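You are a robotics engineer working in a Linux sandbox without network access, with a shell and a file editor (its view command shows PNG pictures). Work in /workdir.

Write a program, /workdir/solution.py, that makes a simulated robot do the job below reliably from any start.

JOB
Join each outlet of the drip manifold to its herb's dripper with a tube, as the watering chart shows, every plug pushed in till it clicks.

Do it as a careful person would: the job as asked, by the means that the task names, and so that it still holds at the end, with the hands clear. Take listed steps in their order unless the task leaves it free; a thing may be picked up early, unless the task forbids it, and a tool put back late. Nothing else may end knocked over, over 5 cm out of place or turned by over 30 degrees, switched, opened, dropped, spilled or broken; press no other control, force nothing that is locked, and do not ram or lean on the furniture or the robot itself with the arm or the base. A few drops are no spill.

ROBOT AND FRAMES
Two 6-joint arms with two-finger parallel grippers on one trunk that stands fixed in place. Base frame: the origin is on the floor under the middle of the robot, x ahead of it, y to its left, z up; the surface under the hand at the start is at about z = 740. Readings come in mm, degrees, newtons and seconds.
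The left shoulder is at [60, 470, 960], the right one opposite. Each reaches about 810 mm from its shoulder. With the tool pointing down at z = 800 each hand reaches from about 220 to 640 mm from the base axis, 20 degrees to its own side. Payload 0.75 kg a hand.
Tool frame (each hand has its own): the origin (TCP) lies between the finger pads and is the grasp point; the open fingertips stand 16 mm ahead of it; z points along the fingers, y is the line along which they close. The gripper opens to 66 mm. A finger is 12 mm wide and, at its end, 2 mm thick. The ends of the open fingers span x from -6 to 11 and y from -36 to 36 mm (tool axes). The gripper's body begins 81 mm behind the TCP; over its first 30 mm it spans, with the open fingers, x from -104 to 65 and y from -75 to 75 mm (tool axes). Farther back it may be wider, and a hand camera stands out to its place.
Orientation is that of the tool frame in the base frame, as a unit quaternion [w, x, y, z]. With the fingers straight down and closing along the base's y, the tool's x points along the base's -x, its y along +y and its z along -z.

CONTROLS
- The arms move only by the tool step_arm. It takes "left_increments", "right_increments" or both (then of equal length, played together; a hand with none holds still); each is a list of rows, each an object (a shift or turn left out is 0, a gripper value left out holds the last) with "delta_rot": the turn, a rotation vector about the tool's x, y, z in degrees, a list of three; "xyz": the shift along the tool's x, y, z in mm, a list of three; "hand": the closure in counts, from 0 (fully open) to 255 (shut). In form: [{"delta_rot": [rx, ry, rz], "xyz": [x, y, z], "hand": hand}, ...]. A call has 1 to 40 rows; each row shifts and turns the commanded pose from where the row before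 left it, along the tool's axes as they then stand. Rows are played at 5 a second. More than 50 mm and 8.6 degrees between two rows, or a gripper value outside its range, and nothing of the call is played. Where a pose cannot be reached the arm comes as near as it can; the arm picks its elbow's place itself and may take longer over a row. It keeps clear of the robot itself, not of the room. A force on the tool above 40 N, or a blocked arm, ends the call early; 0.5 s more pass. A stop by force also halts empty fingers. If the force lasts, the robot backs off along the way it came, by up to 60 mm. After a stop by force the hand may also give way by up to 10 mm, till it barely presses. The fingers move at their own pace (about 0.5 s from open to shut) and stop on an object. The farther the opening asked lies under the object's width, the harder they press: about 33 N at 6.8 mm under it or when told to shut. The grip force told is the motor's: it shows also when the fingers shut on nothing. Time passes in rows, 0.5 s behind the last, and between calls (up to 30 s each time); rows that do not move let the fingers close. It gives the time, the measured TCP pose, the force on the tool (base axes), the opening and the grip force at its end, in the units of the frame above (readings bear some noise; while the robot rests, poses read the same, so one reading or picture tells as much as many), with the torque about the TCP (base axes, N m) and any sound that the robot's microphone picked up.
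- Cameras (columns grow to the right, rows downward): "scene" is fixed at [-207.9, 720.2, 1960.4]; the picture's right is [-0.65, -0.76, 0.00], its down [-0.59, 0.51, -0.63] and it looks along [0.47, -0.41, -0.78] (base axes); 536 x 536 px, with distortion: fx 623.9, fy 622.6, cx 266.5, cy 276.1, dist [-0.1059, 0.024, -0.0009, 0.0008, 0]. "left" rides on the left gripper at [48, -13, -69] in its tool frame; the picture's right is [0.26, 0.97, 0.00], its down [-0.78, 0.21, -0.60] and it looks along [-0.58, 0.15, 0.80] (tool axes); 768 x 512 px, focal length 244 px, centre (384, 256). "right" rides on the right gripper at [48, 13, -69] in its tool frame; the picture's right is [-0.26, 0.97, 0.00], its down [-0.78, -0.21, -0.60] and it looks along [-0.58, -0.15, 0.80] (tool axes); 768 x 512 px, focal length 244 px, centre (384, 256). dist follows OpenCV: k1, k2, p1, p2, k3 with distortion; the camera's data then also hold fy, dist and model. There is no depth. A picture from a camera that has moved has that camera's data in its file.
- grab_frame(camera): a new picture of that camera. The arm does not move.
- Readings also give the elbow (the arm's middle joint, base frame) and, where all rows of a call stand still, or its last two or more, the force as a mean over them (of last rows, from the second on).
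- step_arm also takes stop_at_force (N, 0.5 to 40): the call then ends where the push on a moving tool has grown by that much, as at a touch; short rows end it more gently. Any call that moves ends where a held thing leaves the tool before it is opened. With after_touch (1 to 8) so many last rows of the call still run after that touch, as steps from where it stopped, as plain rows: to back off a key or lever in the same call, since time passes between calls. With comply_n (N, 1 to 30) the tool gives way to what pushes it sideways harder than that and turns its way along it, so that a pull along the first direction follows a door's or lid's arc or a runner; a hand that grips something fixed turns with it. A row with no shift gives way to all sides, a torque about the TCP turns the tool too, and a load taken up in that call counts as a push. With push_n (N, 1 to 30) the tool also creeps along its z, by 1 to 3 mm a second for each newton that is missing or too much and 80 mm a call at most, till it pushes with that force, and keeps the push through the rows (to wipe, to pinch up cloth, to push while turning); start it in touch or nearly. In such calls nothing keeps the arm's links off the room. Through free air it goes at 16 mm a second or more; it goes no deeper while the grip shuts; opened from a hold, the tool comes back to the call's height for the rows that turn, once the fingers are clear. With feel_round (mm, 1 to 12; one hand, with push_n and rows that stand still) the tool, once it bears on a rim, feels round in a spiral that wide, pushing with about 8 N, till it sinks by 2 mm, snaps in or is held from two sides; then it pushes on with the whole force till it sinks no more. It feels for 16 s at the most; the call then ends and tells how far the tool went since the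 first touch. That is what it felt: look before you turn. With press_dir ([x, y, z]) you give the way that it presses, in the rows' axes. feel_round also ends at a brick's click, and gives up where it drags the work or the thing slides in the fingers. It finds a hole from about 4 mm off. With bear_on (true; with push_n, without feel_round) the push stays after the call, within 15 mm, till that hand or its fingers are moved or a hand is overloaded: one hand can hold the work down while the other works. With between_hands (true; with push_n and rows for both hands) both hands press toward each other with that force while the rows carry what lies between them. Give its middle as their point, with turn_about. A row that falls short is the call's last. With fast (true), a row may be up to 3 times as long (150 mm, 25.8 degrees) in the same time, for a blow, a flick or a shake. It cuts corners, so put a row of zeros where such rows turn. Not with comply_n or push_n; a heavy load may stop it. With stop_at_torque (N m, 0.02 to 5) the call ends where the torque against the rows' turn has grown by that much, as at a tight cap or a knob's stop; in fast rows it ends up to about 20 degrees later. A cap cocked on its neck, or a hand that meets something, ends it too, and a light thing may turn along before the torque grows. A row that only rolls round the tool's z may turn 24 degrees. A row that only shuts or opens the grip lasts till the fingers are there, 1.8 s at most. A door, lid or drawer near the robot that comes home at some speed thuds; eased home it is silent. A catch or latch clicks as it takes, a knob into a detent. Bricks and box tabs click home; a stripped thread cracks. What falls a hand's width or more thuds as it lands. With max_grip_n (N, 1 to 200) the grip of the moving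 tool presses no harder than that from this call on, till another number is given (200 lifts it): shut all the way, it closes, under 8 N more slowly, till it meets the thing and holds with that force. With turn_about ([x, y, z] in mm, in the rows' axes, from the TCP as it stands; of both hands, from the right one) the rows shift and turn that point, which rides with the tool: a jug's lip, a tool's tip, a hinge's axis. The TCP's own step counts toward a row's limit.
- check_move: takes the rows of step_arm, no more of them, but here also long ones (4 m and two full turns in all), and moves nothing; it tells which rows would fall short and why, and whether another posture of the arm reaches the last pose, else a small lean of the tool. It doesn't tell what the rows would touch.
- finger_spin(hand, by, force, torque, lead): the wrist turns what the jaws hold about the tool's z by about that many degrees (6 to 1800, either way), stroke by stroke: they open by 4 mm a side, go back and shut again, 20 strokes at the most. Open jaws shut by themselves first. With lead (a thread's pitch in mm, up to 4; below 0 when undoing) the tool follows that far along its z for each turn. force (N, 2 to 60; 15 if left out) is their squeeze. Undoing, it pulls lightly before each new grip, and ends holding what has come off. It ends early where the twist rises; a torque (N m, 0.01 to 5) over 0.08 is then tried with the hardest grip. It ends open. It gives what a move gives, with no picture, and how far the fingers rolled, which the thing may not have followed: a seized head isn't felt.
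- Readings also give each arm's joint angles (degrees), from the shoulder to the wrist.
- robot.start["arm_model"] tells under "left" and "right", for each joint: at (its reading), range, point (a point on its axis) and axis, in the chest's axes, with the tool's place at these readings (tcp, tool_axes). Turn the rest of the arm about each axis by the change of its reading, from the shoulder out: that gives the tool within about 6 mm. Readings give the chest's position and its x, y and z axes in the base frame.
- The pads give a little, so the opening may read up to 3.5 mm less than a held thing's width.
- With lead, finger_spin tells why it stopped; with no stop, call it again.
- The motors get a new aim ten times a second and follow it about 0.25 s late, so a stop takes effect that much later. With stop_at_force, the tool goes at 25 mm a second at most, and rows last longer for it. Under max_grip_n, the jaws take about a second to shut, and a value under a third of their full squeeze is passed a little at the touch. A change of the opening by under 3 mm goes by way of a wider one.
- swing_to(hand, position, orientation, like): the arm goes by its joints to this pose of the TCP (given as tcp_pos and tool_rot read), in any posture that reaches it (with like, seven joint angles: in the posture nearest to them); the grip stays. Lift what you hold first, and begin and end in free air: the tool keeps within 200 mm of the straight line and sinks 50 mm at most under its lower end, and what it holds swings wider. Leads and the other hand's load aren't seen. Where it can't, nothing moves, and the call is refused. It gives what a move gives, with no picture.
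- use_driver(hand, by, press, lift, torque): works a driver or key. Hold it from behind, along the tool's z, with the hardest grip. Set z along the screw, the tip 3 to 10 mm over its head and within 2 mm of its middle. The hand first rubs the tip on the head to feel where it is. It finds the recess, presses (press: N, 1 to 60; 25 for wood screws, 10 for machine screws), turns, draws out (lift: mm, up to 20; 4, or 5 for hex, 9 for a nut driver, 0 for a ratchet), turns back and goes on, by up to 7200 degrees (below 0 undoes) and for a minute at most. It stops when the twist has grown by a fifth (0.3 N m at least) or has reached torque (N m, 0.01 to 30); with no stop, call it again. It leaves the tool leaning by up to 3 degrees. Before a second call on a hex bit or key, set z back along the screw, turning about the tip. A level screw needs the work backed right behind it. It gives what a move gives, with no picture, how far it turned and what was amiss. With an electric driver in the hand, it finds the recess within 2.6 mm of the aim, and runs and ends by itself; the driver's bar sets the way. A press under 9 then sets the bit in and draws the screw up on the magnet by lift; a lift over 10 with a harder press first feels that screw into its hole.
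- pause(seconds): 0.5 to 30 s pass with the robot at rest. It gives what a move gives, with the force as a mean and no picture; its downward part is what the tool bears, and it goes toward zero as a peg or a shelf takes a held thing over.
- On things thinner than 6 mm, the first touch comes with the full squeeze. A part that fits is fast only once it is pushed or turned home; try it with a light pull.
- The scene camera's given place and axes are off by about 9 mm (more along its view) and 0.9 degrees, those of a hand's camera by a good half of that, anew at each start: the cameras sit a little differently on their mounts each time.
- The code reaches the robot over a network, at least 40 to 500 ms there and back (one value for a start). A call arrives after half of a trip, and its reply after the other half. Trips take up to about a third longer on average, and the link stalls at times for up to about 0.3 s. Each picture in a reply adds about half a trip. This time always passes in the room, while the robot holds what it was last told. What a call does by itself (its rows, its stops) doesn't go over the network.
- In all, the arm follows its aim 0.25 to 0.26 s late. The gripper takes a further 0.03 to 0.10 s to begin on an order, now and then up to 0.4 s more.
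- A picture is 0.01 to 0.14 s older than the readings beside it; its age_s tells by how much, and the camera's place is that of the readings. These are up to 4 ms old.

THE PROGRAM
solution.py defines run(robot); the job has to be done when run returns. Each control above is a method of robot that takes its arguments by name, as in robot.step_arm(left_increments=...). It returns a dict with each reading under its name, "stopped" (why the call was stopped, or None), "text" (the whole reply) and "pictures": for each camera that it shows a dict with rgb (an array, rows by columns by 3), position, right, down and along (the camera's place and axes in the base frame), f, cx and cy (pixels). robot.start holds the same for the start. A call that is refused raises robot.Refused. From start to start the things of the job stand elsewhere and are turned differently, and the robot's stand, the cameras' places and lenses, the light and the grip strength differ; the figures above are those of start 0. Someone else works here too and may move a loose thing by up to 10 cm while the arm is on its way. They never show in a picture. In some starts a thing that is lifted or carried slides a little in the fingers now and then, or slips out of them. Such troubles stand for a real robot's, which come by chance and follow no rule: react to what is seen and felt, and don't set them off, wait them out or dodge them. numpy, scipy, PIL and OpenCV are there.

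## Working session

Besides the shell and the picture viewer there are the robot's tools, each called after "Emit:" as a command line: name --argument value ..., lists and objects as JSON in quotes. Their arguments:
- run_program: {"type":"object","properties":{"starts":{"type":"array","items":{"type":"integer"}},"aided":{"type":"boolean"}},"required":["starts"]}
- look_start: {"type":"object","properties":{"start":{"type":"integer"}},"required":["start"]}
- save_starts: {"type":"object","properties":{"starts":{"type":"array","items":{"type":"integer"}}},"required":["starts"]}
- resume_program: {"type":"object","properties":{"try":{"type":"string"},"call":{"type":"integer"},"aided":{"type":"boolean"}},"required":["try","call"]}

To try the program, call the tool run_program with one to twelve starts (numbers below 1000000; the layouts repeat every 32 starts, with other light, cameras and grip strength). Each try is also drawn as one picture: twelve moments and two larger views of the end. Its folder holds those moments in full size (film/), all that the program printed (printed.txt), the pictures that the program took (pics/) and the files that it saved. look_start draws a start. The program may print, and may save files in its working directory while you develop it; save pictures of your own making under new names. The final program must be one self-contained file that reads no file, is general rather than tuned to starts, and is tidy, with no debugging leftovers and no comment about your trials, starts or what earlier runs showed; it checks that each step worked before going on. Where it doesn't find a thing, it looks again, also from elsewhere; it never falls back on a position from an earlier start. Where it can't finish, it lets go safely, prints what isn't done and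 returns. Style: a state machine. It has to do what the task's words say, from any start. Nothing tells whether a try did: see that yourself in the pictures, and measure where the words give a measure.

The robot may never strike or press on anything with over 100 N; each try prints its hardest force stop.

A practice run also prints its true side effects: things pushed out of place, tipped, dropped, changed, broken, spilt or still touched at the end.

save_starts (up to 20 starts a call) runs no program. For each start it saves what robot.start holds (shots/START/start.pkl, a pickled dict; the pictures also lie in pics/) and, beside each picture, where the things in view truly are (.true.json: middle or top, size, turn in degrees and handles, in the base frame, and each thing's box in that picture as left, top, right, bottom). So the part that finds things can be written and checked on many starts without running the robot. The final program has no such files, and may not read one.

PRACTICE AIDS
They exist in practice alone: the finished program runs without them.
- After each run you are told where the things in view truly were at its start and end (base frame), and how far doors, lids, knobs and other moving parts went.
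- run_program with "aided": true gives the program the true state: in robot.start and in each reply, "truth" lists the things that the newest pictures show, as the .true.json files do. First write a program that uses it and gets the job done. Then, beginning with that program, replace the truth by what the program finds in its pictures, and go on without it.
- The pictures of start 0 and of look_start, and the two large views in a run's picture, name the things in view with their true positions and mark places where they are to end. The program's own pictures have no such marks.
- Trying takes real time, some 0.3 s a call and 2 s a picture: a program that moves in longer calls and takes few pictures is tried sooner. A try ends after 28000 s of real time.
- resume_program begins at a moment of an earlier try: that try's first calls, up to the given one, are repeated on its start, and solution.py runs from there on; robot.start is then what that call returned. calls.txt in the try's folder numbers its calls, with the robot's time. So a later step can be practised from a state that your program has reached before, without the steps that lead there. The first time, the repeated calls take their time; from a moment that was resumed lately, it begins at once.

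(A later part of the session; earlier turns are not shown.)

```bash
cd /workdir/dev/src; cat e_plugs.py h_rows.py
```

```text
# ------------------------------------------------------------------------------------- plugs

PLUG_RADIUS, PLUG_LENGTH = 7.0, 24.0
STEM_LENGTH, BOOT_LENGTH, TUBE_RADIUS = 10.0, 8.0, 3.0
GRIP_POINT = np.array([PAD_MIDDLE, 0, 4.0])


@dataclass
class Plug:
    """The middle of a plug's orange body, and the direction from its tube to its stem."""
    middle: np.ndarray
    axis: np.ndarray
    quality: float = 1.0

    def along(self, distance):
        return self.middle + distance * self.axis

    @property
    def pitch(self):
        """Of a plug in the tool frame: the pitch of the fingers at which it stands upright."""
        return float(np.degrees(np.arctan2(self.axis[0], self.axis[2])))

    def seen_from(self, position, axes):
        return Plug(axes.T @ (self.middle - position), axes.T @ self.axis, self.quality)

    def between_pads(self):
        """Of a plug in the tool frame: as it sits once the fingers have shut on it."""
        return Plug(self.middle * [1, 0, 1], unit(self.axis * [1, 0, 1]))

    def carried_by(self, position, axes):
        return Plug(position + axes @ self.middle, axes @ self.axis, self.quality)


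def vividness(rgb):
    """How pure an orange this is. Glare makes the plugs paler, and overexposure a pale yellow."""
    level = rgb[..., 0]
    chroma, clipped = level - rgb[..., 2], ramp(level, 238, 252)
    hue = (rgb[..., 1] - rgb[..., 2]) / np.maximum(chroma, 1)
    purity = (chroma - 18 * clipped) / (np.minimum(level, 180) + 12 - 125 * clipped)
    return (np.clip(purity, 0, 0.8) * ramp(level, 18, 34)
            * ramp(hue, 0.26, 0.36) * ramp(hue - 0.8 * clipped, 0.72, 0.62))


def orange(rgb):
    return ramp(vividness(rgb), 0.3, 0.48)


def darkness(image):
    """How much darker than their surroundings the narrow things in a flattened picture are."""
    grey = cv2.GaussianBlur(image.mean(2), (0, 0), 1)
    return 1 - grey / (cv2.morphologyEx(grey, cv2.MORPH_CLOSE, np.ones((21, 21))) + 1)


def orange_spots(picture, least, floors=(0.39,)):
    """The pixels of each patch that is more vivid than one of the floors."""
    image, spots = vividness(cv2.GaussianBlur(picture.rgb, (0, 0), 0.8)), []
    for floor in floors:
        mask = (image > floor).astype(np.uint8)
        for operation in (cv2.MORPH_CLOSE, cv2.MORPH_OPEN):
            mask = cv2.morphologyEx(mask, operation, np.ones((3, 3), np.uint8))
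        _, labels, stats, _ = cv2.connectedComponentsWithStats(mask, connectivity=4)
        spots += [np.argwhere(labels[y:y + h, x:x + w] == i)[:, ::-1] + [x, y]
                  for i, (x, y, w, h, area) in enumerate(stats) if i and area >= least]
    return spots


def body_outline(plug, picture):
    """Pixels along the outline of the plug's orange: side, stem end, side, tube end.

    An end face that does not face down shines grey when seen at a low angle, and is then left out.
    """
    sight = picture.position - plug.middle
    height = sight @ plug.axis
    toward = sight - height * plug.axis
    grazing = np.arccos(min(PLUG_RADIUS / norm(toward), 0.9))
    toward = unit(toward)
    aside = np.cross(plug.axis, toward)
    half, line, arc = PLUG_LENGTH / 2, np.linspace(-0.85, 0.85, 9), np.linspace(-0.8, 0.8, 9)

    def rim(end):
        faces_camera = height * end > half + 0.3 * norm(sight) * (end * plug.axis[2] > -0.4)
        return np.pi - arc * (np.pi - grazing) if faces_camera else arc * grazing

    angles = np.r_[np.full(9, -grazing), rim(1), np.full(9, grazing), rim(-1)[::-1]]
    heights = half * np.r_[line, np.ones(9), -line, -np.ones(9)]
    return picture.project(plug.middle + heights[:, None] * plug.axis + PLUG_RADIUS
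                           * (np.cos(angles)[:, None] * toward + np.sin(angles)[:, None] * aside))


def body_edges(plug, picture, window, blocked):
    """Where the orange ends, across each pixel of the outline: edges, normals and weights.

    Where it fades out slowly, that is glare on the plug and counts for little.
    """
    outline = body_outline(plug, picture)
    normals = unit(np.gradient(outline.reshape(4, 9, 2), axis=1).reshape(-1, 2)[:, ::-1] * [1, -1])
    normals *= np.sign(((outline - outline.mean(0)) * normals).sum(1))[:, None]
    steps = np.arange(-window - 3, window + 3.01, 0.5)
    colours = sample(picture.rgb, outline[:, None] + steps[:, None] * normals[:, None])
    likeness = ramp(vividness(colours), 0.15, 0.65)
    places = np.arange(6, len(steps) - 6)
    drop = sum(likeness[:, places - k] - likeness[:, places + k] for k in (1, 2, 4, 6)) / 4
    change = np.linalg.norm(colours[:, places + 1] - colours[:, places - 1], axis=2)
    best = (drop * (change + 10) * (1 - 0.2 * np.abs(steps[places]) / window)).argmax(1)
    each = np.arange(len(outline))
    near = colours[each[:, None], places[best][:, None] + np.arange(-5, 6)]
    contrast = near[:, 0] - near[:, -1]
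    inside = ((near - near[:, -1:]) * contrast[:, None]).sum(2) / ((contrast ** 2).sum(1) + 1)[:, None]
    offset = steps[places[best]] + 0.5 * (np.clip(inside, 0, 1).sum(1) - 5.5)
    edges = outline + offset[:, None] * normals
    across = sample(picture.rgb, edges[:, None] + np.array([-3, -1, 1, 3])[:, None] * normals[:, None])
    sharpness = (np.linalg.norm(across[:, 2] - across[:, 1], axis=1)
                 / (np.linalg.norm(across[:, 3] - across[:, 0], axis=1) + 1))
    paler = across[:, 3].min(1) > across[:, 0].min(1) + 40
    glare = paler * ramp(sharpness, 0.62, 0.45)
    return edges, normals, (ramp(drop[each, best], 0.15, 0.4) * (1 - 0.9 * glare)
                            * picture.shows(edges, blocked, 1))


def fit_plug(guess, pictures, stiffness, windows=(6, 3, 2), blocked=(1, -1)):
    """The pose of the plug that best explains its outline in the pictures.

    stiffness(plug) gives further residuals for what is known beforehand; blocked names the
    fingers that can hide the plug. The quality is the share of the outline that was found.
    """
    first = unit(np.cross(guess.axis, np.eye(3)[np.abs(guess.axis).argmin()]))
    leans = np.radians([first, np.cross(guess.axis, first)])

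    def posed(values):
        return Plug(guess.middle + values[:3], unit(guess.axis + values[3:] @ leans))

    values = np.zeros(5)
    for window in windows:
        found = [body_edges(posed(values), picture, window, blocked) for picture in pictures]

        def residuals(trial):
            plug = posed(trial)
            return np.concatenate([2 * weights * ((body_outline(plug, picture) - edges) * normals).sum(1)
                                   for picture, (edges, normals, weights) in zip(pictures, found)]
                                  + [stiffness(plug)])

        fit = least_squares(residuals, values, loss="soft_l1", max_nfev=15, xtol=1e-3, ftol=1e-3)
        values = fit.x
    weights = np.concatenate([weights for _, _, weights in found])
    plug = posed(values)
    slack = max(2.5, 1.4 * pictures[0].focal / norm(plug.middle - pictures[0].position))
    plug.quality = float(((weights > 0.5) & (np.abs(fit.fun[:len(weights)]) < slack)).mean())
    return plug


def lying_plugs(picture, around, reach):
    """Rough poses of the level plug bodies near a place; each may point either way."""
    half = int(reach) + 22
    origin = around - [half, half, 0]
    image, shown = picture.flatten(origin, [1, 0, 0], [0, 1, 0], 2 * half + 1, 2 * half + 1)
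    colour = cv2.morphologyEx(orange(image) * shown.astype(np.float32), cv2.MORPH_CLOSE, np.ones((3, 3)))
    y, x = np.mgrid[-22:23, -22:23]
    azimuths, scores = np.arange(0, 180, 10), []
    for cos, sin, _ in map(heading, azimuths):
        along, aside = np.abs(x * cos + y * sin), np.abs(y * cos - x * sin)
        body, ends, sides = (part / part.sum() for part in ((along < 12) & (aside < 6.5),
                                                            (np.abs(along - 18) < 3) & (aside < 6),
                                                            (along < 12) & (np.abs(aside - 9.5) < 1.5)))
        scores.append(cv2.filter2D(colour, -1, body - 0.6 * ends - 0.5 * sides))
    score, best = np.max(scores, 0), np.argmax(scores, 0)
    peaks = np.argwhere((score > 0.45) & (score == cv2.dilate(score, np.ones((13, 13)))))
    return [Plug(origin + [x, y, 0], heading(azimuths[best[y, x]]), score[y, x]) for y, x in peaks]


def tube_likeness(picture, plug):
    """How unbroken a dark line leaves the plug at its tube end."""
    aside = unit(np.cross(plug.middle - picture.position, plug.axis))
    image, _ = picture.flatten(plug.middle - 25 * aside, -plug.axis, aside, 60, 51)
    along = np.arange(16.0, 44.0)
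    lines = [np.c_[along, 25 + shift + slope * (along - 12) + bend * (along - 12) ** 2]
             for shift in (-1, 0, 1) for slope in (-0.15, 0, 0.15) for bend in np.linspace(-0.008, 0.008, 7)]
    dark = sample(darkness(image), np.array(lines))
    return (dark.mean(1) + dark[:, :7].mean(1) + np.percentile(dark, 10, axis=1)).max() / 3


def plugs_on_table(picture, around=None, reach=np.inf):
    """The plugs that lie on the table; if a place is given, those within reach of it."""
    height = TABLE_Z + PLUG_RADIUS
    guesses, plugs = [], []
    for pixels in orange_spots(picture, 15):
        points = picture.at_height(pixels, height)
        middle, size = points.mean(0), np.ptp(points, axis=0).max()
        if (size < 80 and norm(middle - picture.position) < 480
                and (around is None or norm(middle - around) < reach + size / 2)):
            guesses += lying_plugs(picture, middle, size / 2)
    for guess in sorted(guesses, key=lambda guess: -guess.quality):
        if all(norm(guess.middle - plug.middle) > 12 for plug in plugs):
            body = fit_plug(guess, [picture], lambda plug: [2 * (plug.middle[2] - height),
                                                            80 * plug.axis[2]], (4, 3, 2))
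            behind, ahead = (tube_likeness(picture, Plug(body.middle, way * body.axis)) for way in (1, -1))
            if body.quality > 0.45 and max(behind, ahead) > 0.25:
                sureness = ramp(abs(behind - ahead), -0.05, 0.15)
                plugs.append(Plug(body.middle, body.axis * (1 if behind > ahead else -1),
                                  body.quality * sureness))
    return plugs


def plugs_in_air(picture, expected, reach):
    """The plugs within reach of the expected one that point about as it does, the likeliest first."""
    plugs = []
    for pixels in orange_spots(picture, 60, (0.39, 0.6)):
        rays = picture.ray(pixels)
        sight = unit(rays.mean(0))
        endwise = sight @ expected.axis
        sidewise = (1 - endwise ** 2) ** 0.5
        longest = np.linalg.eigh(np.cov(rays.T))[1][:, -1]
        distance = (PLUG_LENGTH * sidewise + 1.2 * PLUG_RADIUS * abs(endwise)) / np.ptp(rays @ longest)
        axis = endwise * sight + sidewise * longest * np.sign(longest @ expected.axis)
        guess = Plug(picture.position + distance * sight,
                     axis if angle_between(axis, expected.axis) < 70 else expected.axis)
        if norm(guess.middle - expected.middle) < reach + 0.25 * distance:
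            plug = fit_plug(guess, [picture], lambda plug: 6 * (plug.axis - expected.axis))
            if plug.quality > 0.42 and norm(plug.middle - expected.middle) < reach:
                plugs.append(plug)
    return sorted(plugs, key=lambda plug: norm(plug.middle - expected.middle) / reach - 3 * plug.quality)


def sight_plug(arm, expected, reach):
    """A view of the hanging plug: the place of the camera, and the plug as seen from there."""
    for _ in range(2):
        picture = arm.look()
        found = plugs_in_air(picture, expected, reach)
        if found:
            return picture.position, found[0]
        arm.rest(1)
    raise Setback("the hanging plug is not seen")


def still_plug(arm, expected, reach):
    """The hanging plug once it has stopped swinging."""
    before = None
    for _ in range(10):
        picture = arm.look()
        plug = next(iter(plugs_in_air(picture, expected, reach)), None)
        if plug and before and angle_between(plug.middle - picture.position, before.middle - picture.position) < 0.6:
            return plug
        before = plug
        arm.rest(0.5 if plug else 2)
    raise Setback("the hanging plug does not come to rest")


def merged(views):
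    """One plug from several views, the nearest last; each tells far more across its line of sight than along it."""
    def blend(vectors, trust):
        sights = [unit(plug.middle - camera) for camera, plug in views]
        weights = [np.eye(3) - (1 - trust) * np.outer(sight, sight) for sight in sights]
        weights[-1] *= 4
        return np.linalg.solve(sum(weights), sum(map(np.matmul, weights, vectors)))

    return Plug(blend([plug.middle for _, plug in views], 0.025),
                unit(blend([plug.axis for _, plug in views], 0.08)))


def plug_in_hand(picture, expected):
    """The pose in the tool frame of the plug between the shut fingers; it may have slid or turned."""
    pose = picture.tool_position, picture.tool_axes
    near_finger = (1 if picture.arm.mount[0][1] > 0 else -1,)

    def fitted(guess, windows, trust):
        def flat_between_pads(plug):
            own = plug.seen_from(*pose)
            return np.r_[5 * own.middle[1], 150 * own.axis[1], 60 * trust * (own.axis - guess.axis),
                         trust * (own.middle - guess.middle)]

        return fit_plug(guess.carried_by(*pose), [picture], flat_between_pads, windows,
                        near_finger).seen_from(*pose)

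    plug = fitted(expected, (5, 3, 2), 0.25)
    if min(plug.quality, expected.quality) < 0.45:
        moved = max((fitted(Plug(GRIP_POINT + about_y(pivot) @ (expected.along(slide) - GRIP_POINT),
                                 about_y(pivot) @ expected.axis), (10, 5, 3, 2), 0.1)
                     for pivot in (0, 22, -22, 44, -44) for slide in (0, -7, 7)), key=lambda plug: plug.quality)
        plug = moved if moved.quality > plug.quality + 0.05 else plug
    if plug.quality < 0.35:
        raise Setback("the plug is not clearly seen between the fingers")
    if norm(plug.middle - expected.middle) < 2.5 and angle_between(plug.axis, expected.axis) < 6:
        return Plug((plug.middle + expected.middle) / 2, unit(plug.axis + expected.axis), plug.quality)
    return plug


# --------------------------------------------------------------------- keeping track of a row

SEAT_HEIGHT = PLUG_LENGTH / 2
BLOCK_HALF_LENGTH, BLOCK_TOP = 107.0, 775.0


def green(rgb):
    return ramp((rgb[..., 1] - rgb[..., 0]) / (rgb[..., 1] + 12), 0.08, 0.2)


def block_fit(picture):
    """A measure of how well a pose of the manifold suits the ends of its green block in the picture."""
    greenness = (2 * green(cv2.GaussianBlur(picture.rgb, (0, 0), 1)) - 1) * (1 - picture.finger_mask())
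    ends = np.array([[end * (BLOCK_HALF_LENGTH + beyond), -ahead, BLOCK_TOP] for end in (-1, 1)
                     for beyond in (-28, -21, -14, -7, 7, 14, 21, 28) for ahead in (0, 12, 22, 32)])
    on_block = np.sign(BLOCK_HALF_LENGTH - np.abs(ends[:, 0]))

    def fit(middle, azimuth):
        pixels = picture.project(np.r_[middle, 0] + ends @ about_z(azimuth).T)
        inside = ((pixels > 0) & (pixels < picture.size - 1)).all(1)
        return 5 * (sample(greenness, pixels) * on_block * inside).mean()

    return fit


def follow_row(pictures, row, further_fits=()):
    """Moves the row to where the pictures show its sockets, free or plugged."""
    steps = (np.arange(6) - 2.5) * row.spacing
    free = [top[:2] for picture in pictures
            for score, top in find_sockets(picture, row, row.middle, (150, 130 + steps[-1])) if score > 0.35]
    plugged = [picture.at_height(pixels.mean(0), row.height + SEAT_HEIGHT)[:2]
               for picture in pictures for pixels in orange_spots(picture, 60)]
    marks = [np.reshape(plugged if number in row.taken else free, (-1, 2)) for number in range(6)]
    slack = np.array([10.0 if number in row.taken else 5.0 for number in range(6)])

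    def agreement(middle, azimuth):
        tops = middle + steps[:, None] * heading(azimuth)[:2]
        gaps = np.array([np.linalg.norm(own - top, axis=1).min(initial=99) for own, top in zip(marks, tops)])
        return (ramp(gaps / slack, 2, 0.6).sum() + sum(fit(middle, azimuth) for fit in further_fits)
                - 0.6 * ramp(norm(middle - row.middle), 8, 24) - abs(azimuth - row.azimuth) / 60)

    poses = [(row.middle, row.azimuth)]
    for first, second in combinations(range(6), 2):
        for a, b in product(marks[first], marks[second]):
            azimuth = azimuth_of(b - a)
            if abs(norm(b - a) - (steps[second] - steps[first])) < 8 and abs(azimuth + 90) < 50:
                middle = (a + b - (steps[first] + steps[second]) * heading(azimuth)[:2]) / 2
                poses.append((middle, azimuth))
    scores = np.array([agreement(*pose) for pose in poses])
    best = 0 if scores[0] > scores.max() - 0.4 else scores.argmax()
    rival = max((score for score, (middle, _) in zip(scores, poses) if norm(middle - poses[best][0]) > 20),
                default=0)
    if scores[best] < max(3.5, rival + 0.8):
        raise Setback(f"the {row.name}s are not clearly in sight")
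    row.middle, row.azimuth = poses[best]


def socket_top(pictures, row, expected, tolerance):
    """The top of the free socket near the expected place, from the pictures that show it."""
    seen = []
    for picture in pictures:
        hits = find_sockets(picture, row, expected, (tolerance, tolerance), 0.5)
        if hits and hits[0][0] > 0.32:
            seen.append((picture, picture.project(hits[0][1])))
    if not seen or seen[-1][0] is not pictures[-1]:
        raise Moved(f"the {row.name} is not where it was")
    return least_squares(lambda top: np.r_[np.concatenate([picture.project(top) - pixel
                                                           for picture, pixel in seen]),
                                           1.2 * (top[2] - row.height)], expected, loss="soft_l1").x


def sits_in(picture, top):
    """Whether the picture shows a plug pushed fully into the socket that has this top."""
    seated = Plug(top + SEAT_HEIGHT * UP, -UP)
    plug = fit_plug(seated, [picture], lambda plug: np.r_[0.4 * (plug.middle - seated.middle)[:2],
                                                          60 * plug.axis[:2]], (5, 3, 2))
    return plug.quality > 0.5 and norm(plug.middle - seated.middle) < 5
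```

```bash
cd /workdir/dev/src; cat g_tubes.py k_poses.py
```

```text
# ------------------------------------------------------------------------- room for the hands

HAND_BOXES = (((-35, -75, -135), (35, 75, -70)), ((-111, -38, -135), (-35, 38, -81)),
              ((35, -37, -108), (74, 37, -54)), ((-40, -40, -240), (40, 40, -135)))
HAND_BODY = np.vstack([list(product(*(np.linspace(low, high, (high - low) // 25 + 2) for low, high in zip(*box))))
                       for box in HAND_BOXES])
FINGER_THICKNESSES = ((16, 2), (0, 7), (-20, 20), (-30, 30), (-40, 38), (-60, 45))
LEAST_HAND_GAP, LEAST_FINGER_GAP = 18.0, 5.0


def hand_points(pose, opening):
    """Points all over the hand at this pose: body, bracket, camera and wrist, then the fingers."""
    fingers = [[PAD_MIDDLE + edge * (5 + 0.25 * (FINGER_TIP - z)), side * (opening / 2 + outward * thickness), z]
               for z, thickness in FINGER_THICKNESSES for edge, side, outward in product((-1, 1), (-1, 1), (0, 0.5, 1))]
    return pose[0] + np.vstack([HAND_BODY, fingers]) @ pose[1].T


def has_room(arm, pose, opening, partner_pose=None):
    """Whether the hand gets to this pose with ease and stays clear of the other hand there."""
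    if not arm.reaches_easily(*pose):
        return False
    gaps = cdist(hand_points(pose, opening), hand_points(partner_pose or arm.partner.pose, arm.partner.opening))
    gaps[len(HAND_BODY):, len(HAND_BODY):] += LEAST_HAND_GAP - LEAST_FINGER_GAP
    return gaps.min() > LEAST_HAND_GAP


class Obstacles:
    """The boxes on the table that a hand has to keep clear of."""

    def __init__(self, rows, chart_stand):
        self.boxes = []
        for row in rows:
            axes = about_z(row.azimuth + 90)
            for ahead, behind, half_length, top in row.bulk:
                self.boxes.append((np.r_[row.middle, 0], axes, [-ahead, -half_length, TABLE_Z],
                                   [behind, half_length, top]))
        self.boxes.append((np.r_[chart_stand[:2], TABLE_Z], about_z(chart_stand[2]) @ about_y(CHART_LEAN),
                           [0, -405, 0], [120, 20, 310]))

    def clearance(self, points):
        gaps = []
        for origin, axes, low, high in self.boxes:
            own = (points - origin) @ axes
            gaps.append(np.linalg.norm(own - np.clip(own, low, high), axis=1).min())
        return min(gaps)


# ---------------------------------------------------------------------------- picking up tubes

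TRACE_STEP, TRACE_START, TRACE_END = 4.0, 20.0, 132.0
TAILS = np.arange(-TRACE_STEP, TRACE_END + 1, TRACE_STEP)
PLUG_TAIL, BEST_TAIL, LONGEST_GOOD_TAIL = 4.0, 56.0, 74.0


@dataclass
class Pick:
    """A way to grip a lying plug or its tube; tail is how far behind the plug's middle."""
    plug: Plug
    point: np.ndarray
    axes: np.ndarray
    opening: float
    tail: float
    cost: float

    @property
    def by_plug(self):
        return self.tail == PLUG_TAIL

    def pose(self, gap):
        """The tool pose at which the fingertips are this far short of the table."""
        tips = np.array([finger_outline(self.opening / 2, side)[::2] for side in (1, -1)]) @ self.axes[2]
        position = self.point - PAD_MIDDLE * self.axes[:, 0]
        height = position[2] + tips.min() - TABLE_Z
        return position - (height / self.axes[2, 2] + gap) * self.axes[:, 2], self.axes

    def viewing_pose(self, gap):
        """A pose on the way down from which the camera sees the plug as well."""
        position, axes = self.pose(gap)
        return position + max(self.tail - BEST_TAIL, 0) * self.plug.axis, axes

    def load(self, pose):
        """The plug in the tool frame once the fingers have shut at this pose."""
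        if not self.by_plug:
            return hanging_by_tube(self.tail)
        return self.plug.seen_from(*pose).between_pads()


def hanging_by_tube(tail):
    """The plug in the tool frame when its tube is held, which sets itself square to the fingers."""
    return Plug(np.array([PAD_MIDDLE + tail, 0, FINGER_TIP - 5]), np.array([1.0, 0, 0]))


def darkest_path(ridge, start):
    """The gently bending path, setting out to the right, that keeps best to the ridge."""
    paths = (start + np.c_[np.zeros(7), np.arange(-3, 4)])[:, None]
    courses, scores = np.zeros(7), -0.02 * np.arange(-3, 4) ** 2
    bends = np.radians(np.arange(-12, 13, 3))
    for _ in range(int((TRACE_END - TRACE_START) / TRACE_STEP)):
        courses = (courses[:, None] + bends).ravel()
        paths = np.repeat(paths, len(bends), 0)
        ends = paths[:, -1] + TRACE_STEP * np.c_[np.cos(courses), np.sin(courses)]
        scores = (scores[:, None] - 5 * bends ** 2).ravel() + sample(ridge, ends)
        order = np.argsort(-scores)
        cells = np.round(np.c_[ends, 15 * courses])[order]
        kept = order[np.sort(np.unique(cells, axis=0, return_index=True)[1])[:120]]
        paths, courses, scores = np.concatenate([paths, ends[:, None]], 1)[kept], courses[kept], scores[kept]
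    return paths[0]


def trace_tube(picture, plug):
    """Follows a tube over the table: for each of TAILS its place, direction and the room beside it."""
    frame = np.array([-plug.axis, np.cross(UP, -plug.axis)])
    centre = np.array([40, 130])
    origin = plug.middle - (PLUG_RADIUS - TUBE_RADIUS) * UP - centre @ frame
    image, shown = picture.flatten(origin, *frame, int(TRACE_END) + 65, 2 * centre[1])
    dark = darkness(image)
    ridge = np.where(shown, cv2.GaussianBlur(ramp(dark, 0.15, 0.75), (0, 0), 1.3), 0.2).astype(np.float32)
    stuff = (np.maximum(ramp(dark, 0.35, 0.55), orange(image)) * shown).astype(np.float32)
    outline = np.vstack([body_outline(Plug(plug.along(shift), plug.axis), picture) for shift in (0, -BOOT_LENGTH)])
    own = cv2.convexHull(np.round((picture.at_height(outline, origin[2]) - origin) @ frame.T).astype(np.int32))
    cv2.polylines(cv2.fillConvexPoly(stuff, own, 0), [own], True, 0, 6)

    on_plug = TAILS < TRACE_START
    path = np.vstack([centre + TAILS[on_plug, None] * [1, 0], darkest_path(ridge, centre + [TRACE_START, 0])])
    tangents = unit(np.gradient(cv2.blur(path, (1, 5), borderType=cv2.BORDER_REPLICATE), axis=0))
    offsets = np.arange(6.0, 24.0)
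    beside = path[:, None, None] + (np.array([offsets, -offsets])[..., None]
                                    * (tangents[:, ::-1] * [1, -1])[:, None, None])
    crowded = (sample(stuff, beside) > 0.5).any(1)
    room = np.where(crowded.any(1), offsets[crowded.argmax(1)], offsets[-1])
    room[(sample(ridge, path) < 0.4) & (TAILS > TRACE_START + 8)] = 0
    points = origin + path @ frame
    points[on_plug, 2] = plug.middle[2]
    return points, tangents @ frame, room


def ways_to_pick(picture, plug):
    """All ways to grip this plug or its tube for which the fingers have room on the table."""
    points, tangents, room = trace_tube(picture, plug)
    beside, nearby = (cv2.erode(room[:, None], np.ones((length, 1)))[:, 0] for length in (5, 13))
    picks = []
    for point, tangent, tail, free, unmixed in zip(points, tangents, TAILS, beside, nearby):
        if tail == PLUG_TAIL and free >= 14:
            cost, pitches, rolls = max(20 - free, 0) / 3, (-25, -28, -20, -15, 0, 15, 30), (0, -12, 12)
            opening = np.clip(free + 8, 22, 30)
        elif 44 <= tail <= TRACE_END - 10 and free >= 8:
            cost = abs(tail - BEST_TAIL) / 25 + max(17 - free, 0) / 6 + max(17 - unmixed, 0) / 6
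            pitches, rolls, opening = (0, 12, -15, 24, 36), (0, -10, 10, -20, 20), np.clip(free + 4, 13, 24)
        else:
            continue
        for pitch, roll in product(pitches, rolls):
            axes = about_z(azimuth_of(tangent)) @ turn([roll, 0, 0]) @ pointing(0, pitch)
            picks.append(Pick(plug, point, axes, opening, tail,
                              cost + abs(pitch - pitches[0]) / 25 + abs(roll) / 8 + 4 * (1 - plug.quality)))
    return picks


def can_pick(arm, pick, obstacles):
    down, above = pick.pose(0), pick.viewing_pose(90)
    return (arm.reaches_easily(*down) and arm.reaches(*above) and arm.reaches(*pick.pose(40))
            and obstacles.clearance(np.vstack([hand_points(down, pick.opening), hand_points(above, FULL_OPENING)])) > 6)


def is_gone(picture, plug):
    """Whether the place of a plug is in plain view and shows no orange."""
    pixels = picture.project(plug.middle + np.array(list(product((-8, 0, 8), (-8, 0, 8), (0,)))))
    return picture.shows(pixels).all() and orange(sample(picture.rgb, pixels)).max() < 0.5


def shut_on(arm, pick):
    """Sets the fingers down astride the plug or tube and shuts them; an arched tube is felt for higher up."""
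    arm.open_to(pick.opening)
    arm.settle(*pick.pose(15), tolerance=1.5)
    narrowed = 2 * (PLUG_RADIUS if pick.by_plug else TUBE_RADIUS) + 4
    for opening in (narrowed, 0) if abs(pick.axes[2, 1]) > 0.1 else (0,):
        arm.move(replace(pick, opening=arm.opening).pose(-2.5), step=4, touching=True, stop_at_force=20)
        arm.relax()
        arm.open_to(opening)
    for gap in (14, 28):
        if arm.opening < TUBE_OPENING[0] and not pick.by_plug:
            arm.open_to(pick.opening)
            arm.move(pick.pose(gap), step=10)
            arm.open_to(0)
    arm.load, arm.by_plug = pick.load(arm.pose), pick.by_plug


# ------------------------------------------------------------------------------------- poses

# A view is the place of the hand, and the azimuth and pitch of its fingers.
TABLE_VIEWS = {"left": [((380, 420, 1000), -15, 2), ((490, 420, 1000), -15, 10)],
               "right": [((380, -250, 1000), 15, 2), ((490, -250, 1000), 15, 10)]}
MIDDLE_VIEWS = {"left": [((335, 130, 1020), -20, -2), ((430, 190, 1030), -35, 10)],
                "right": [((335, -20, 1020), 20, -2), ((430, -50, 1030), 35, 10)]}
ROW_VIEWS = {"left": [((470, 250, 930), -65, 35), ((410, 120, 980), -15, 16), ((440, 110, 960), -15, 40)],
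             "right": [((470, -120, 930), 65, 35), ((390, 20, 950), 35, 28), ((430, 50, 960), 25, 50)]}
LABEL_VIEWS = {"left": ((370, 130, 890), -15, 55), "right": ((370, 10, 890), 15, 55)}
CHART_VIEW = ((380, 0, 960), 8, 72)
VIEW_SHIFTS = ((0, 0, 0), (-30, 35, 20), (25, -35, 25), (-45, -20, 45))


def variant(choices, attempt):
    return choices[attempt % len(choices)]


def view_pose(view, shift=(0, 0, 0)):
    place, azimuth, pitch = view
    return np.add(place, shift, dtype=float), pointing(azimuth, pitch)


def inward_pose(arm, place, azimuth, pitch):
    """The hand at this place, turned by azimuth toward the other hand's side."""
    return arm.eased(np.array(place, float), pointing(-arm.sign * azimuth, pitch))


def shifted(pose, shift):
    return pose[0] + shift, pose[1]


def upright(grip, middle, azimuth, pitch=None):
    """The tool pose that has the held plug at this place: upright, unless a pitch is given."""
    axes = pointing(azimuth, grip.pitch if pitch is None else pitch)
    return middle - axes @ grip.middle, axes


def first_with_room(arm, poses, partner_pose=None):
    for pose in poses:
        if has_room(arm, pose, arm.opening, partner_pose):
            return pose
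    raise Setback(f"the {arm.side} hand has no room for the next step")


def escort_pose(arm, partner_pose):
    """A pose that keeps the held end high, and the tube slack, while the other hand has this one."""
    azimuth = azimuth_of(partner_pose[0] - arm.shoulder)
    spans = (((120, 170), (160, 150), (200, 120), (240, 100)) if arm.by_plug else
             ((115, 220), (160, 205), (195, 185), (230, 160), (260, 120)))
    return first_with_room(arm, ((partner_pose[0] + rise * UP - back * heading(azimuth), pointing(azimuth, pitch))
                                 for back, rise in spans
                                 for pitch in ((25, 35, 45, 15) if arm.by_plug else (45, 55, 65, 35, 25))),
                           partner_pose)


def side_by_side(lower, upper):
    """A leg that ends with both hands before the manifold, where they can pass each other."""
    return {lower: inward_pose(lower, (330, 125 * lower.sign, 1030), 45, 35),
            upper: inward_pose(upper, (310, 95 * upper.sign, 1170), 45, 35)}


def park(arm):
    """Takes the empty hand back, up and out to its own side."""
    home = inward_pose(arm, (340, 50 + 300 * arm.sign, 1030), 15, 15)
    if norm(arm.position - home[0]) > 30:
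        back = shifted(arm.pose, -70 * arm.axes[:, 2])
        raised = shifted(back, max(950 - back[0][2], 0) * UP)
        arm.move(*(arm.eased(*pose) for pose in (back, raised) if pose[0][2] < 1100), home)


# ---------------------------------------------------------------------- taking over in the air

GRIP_PITCHES, TUBE_PITCH, TAKING_OPENING = (57, 50, 65, 44, 72), 85, 44.0
FACING_AZIMUTHS = np.array([85, 77, 93, 68, 102])


def plug_grip(pitch):
    """A plug in the tool frame, held well, that stands upright at this pitch."""
    axis = about_y(pitch) @ UP
    return Plug(GRIP_POINT + 4.5 * axis, axis)


def tube_grip():
    """A plug in the tool frame when the fingers are about to shut on its tube."""
    axis = about_y(TUBE_PITCH) @ UP
    return Plug(GRIP_POINT + [0, 0, 3] + BEST_TAIL * axis, axis)


def pose_facing(arm, middle, azimuths, gap):
    """A pose from which the camera sees a hanging plug, with the fingers this far short of it."""
    return first_with_room(arm, (upright(plug_grip(pitch), middle - gap * heading(azimuth), azimuth)
                                 for pitch in (57, 45, 33) for azimuth in azimuths))


def taking_pose(plug, gap, grip, azimuth, share):
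    """The pose this far short of gripping a hanging plug, which follows a share of its sideways lean."""
    side, tail = heading(azimuth + 90), (grip.middle - GRIP_POINT) @ grip.axis
    tilt = aligning(-UP, plug.axis - (1 - share) * (plug.axis @ side) * side)
    axes = tilt @ pointing(azimuth, grip.pitch)
    return plug.along(-tail) - gap * tilt @ heading(azimuth) - axes @ grip.along(-tail), axes


def way_to_take(arm, plug, grips, azimuths):
    """The grip, azimuth and share with which the hand best gets at the hanging plug."""
    shares = 0.7, 1, 0.3
    for ranks in sorted(np.ndindex(len(grips), len(azimuths), len(shares)), key=lambda r: 2 * r[0] + r[1] + r[2] / 2):
        way = [choices[rank] for choices, rank in zip((grips, azimuths, shares), ranks)]
        if all(has_room(arm, taking_pose(plug, gap, *way), TAKING_OPENING) for gap in (-5, 30)):
            return way
    raise Setback(f"the {arm.side} hand does not get at the hanging plug")


def take_plug(arm, side_view, grips, azimuths):
    """Closes in on a hanging plug, watching it all the way, and grips it."""
    plug = side_view[1]
    grip, azimuth, share = way_to_take(arm, plug, grips, azimuths)
    arm.move(*(arm.eased(*taking_pose(plug, gap, grip, azimuth, share)) for gap in (60, 25)), step=15)
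    plug = merged([side_view, sight_plug(arm, plug, 30)])
    arm.open_to(TAKING_OPENING)
    grip, azimuth, share = way_to_take(arm, plug, sorted(grips, key=lambda other: other is not grip),
                                       azimuth + np.array([0, 9, -9]))
    for gaps, tolerance in (((20, 0), 3), ((0,), 4), ((0,), 5), ((0,), 7)):
        arm.move(*(arm.eased(*taking_pose(plug, gap, grip, azimuth, share)) for gap in gaps), step=15)
        view = sight_plug(arm, plug, 30)
        plug = merged([side_view, view])
        if norm(plug.middle - view[1].middle) > 9:
            plug = view[1]
        own = plug.seen_from(*arm.pose)
        if norm((own.middle - grip.middle) * [1, 0.5, 1]) < tolerance and abs(own.pitch - grip.pitch) < 2 * tolerance:
            break
    else:
        raise Setback("the plug does not come between the fingers")
    arm.open_to(0)
    arm.load, arm.by_plug = plug_in_hand(arm.look(), own.between_pads()), True
    if not arm.holds:
        raise Setback("the fingers have not shut on the plug")


def take_tube(arm, plug, azimuths):
    """Grips the tube a little above this plug; where the fingers miss it, they feel farther and nearer."""
    way = way_to_take(arm, plug, [tube_grip()], azimuths)
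    arm.move(arm.eased(*taking_pose(plug, 60, *way)), step=25)
    for gap in (0, -10, 10):
        arm.open_to(TAKING_OPENING)
        arm.move(taking_pose(plug, gap, *way), step=15)
        arm.open_to(0)
        arm.load, arm.by_plug = hanging_by_tube(BEST_TAIL), False
        if arm.holds:
            return
    raise Setback("the fingers have not shut on the tube")


# ---------------------------------------------------------------------------------- plugging in

STEM_TIP = PLUG_LENGTH / 2 + STEM_LENGTH


def approach(arm, grip, row, number):
    """The azimuth at which the hand best pushes a plug, gripped like this, home; or None."""
    seat = row.sockets()[number] + SEAT_HEIGHT * UP
    lowest_finger_point = (finger_outline(0, 1)[0] - grip.middle) @ grip.axis
    off_the_pads = norm(np.cross(GRIP_POINT - grip.middle, grip.axis))
    if row.pitches[0] < grip.pitch < row.pitches[1] and lowest_finger_point < SEAT_HEIGHT - 0.5 and off_the_pads < 11.5:
        for slant in row.slants:
            azimuth = row.azimuth + 90 - arm.sign * slant
            if all(arm.reaches_easily(*upright(grip, seat + shift, azimuth))
                   for shift in (10 * heading(azimuth), 25 * UP)):
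                return azimuth
    return None


def pose_over(arm, top, azimuth, height, pitch=None):
    """The pose that has the stem's tip this high over a socket's top."""
    return upright(arm.load, top + (STEM_TIP + height) * UP, azimuth, pitch)


def stem_tip(arm):
    return arm.load.carried_by(*arm.pose).along(STEM_TIP)


def set_stem_on(arm, top, azimuth):
    """Lowers the stem onto the middle of a socket's top, correcting the aim on the way."""
    for tolerance in (1.8, 2.5, 3.5):
        for height in (12, 7, 3):
            arm.move(pose_over(arm, top, azimuth, height), step=6)
        if norm((stem_tip(arm) - top)[:2]) < tolerance:
            arm.move(pose_over(arm, top, azimuth, -4), step=3, touching=True)
            return
    raise Setback("the plug does not come to rest over its socket")


def push_home(arm, top, azimuth):
    """Feels the stem into the socket's hole and pushes till the plug clicks.

    A stem that sticks in the hole gets harder pushes. They are aimed a little inward, since the
    soft arm also pushes outward when told to push down.
    """
    arm.clicked = False
    set_stem_on(arm, top, azimuth)
    play({arm: [{}] * 8}, press_dir=(arm.axes.T @ -UP).tolist(), push_n=15, feel_round=6)
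    for depth in (22, 36):
        tip = stem_tip(arm) - top
        if not arm.clicked and norm(tip[:2]) < 7.5 and -14 < tip[2] < -4:
            step = depth / 5 * arm.axes.T @ unit(0.4 * unit((arm.shoulder - top) * [1, 1, 0]) - UP)
            play({arm: [{"xyz": (way * step).tolist()} for way in [1] * 5 + [0] * 4 + [-1] * 5]})
    if not arm.clicked:
        arm.load.quality = 0
        arm.move(shifted(arm.pose, (top[2] + 25 - stem_tip(arm)[2]) * UP), step=8)
        raise Setback("the plug has not clicked")
```

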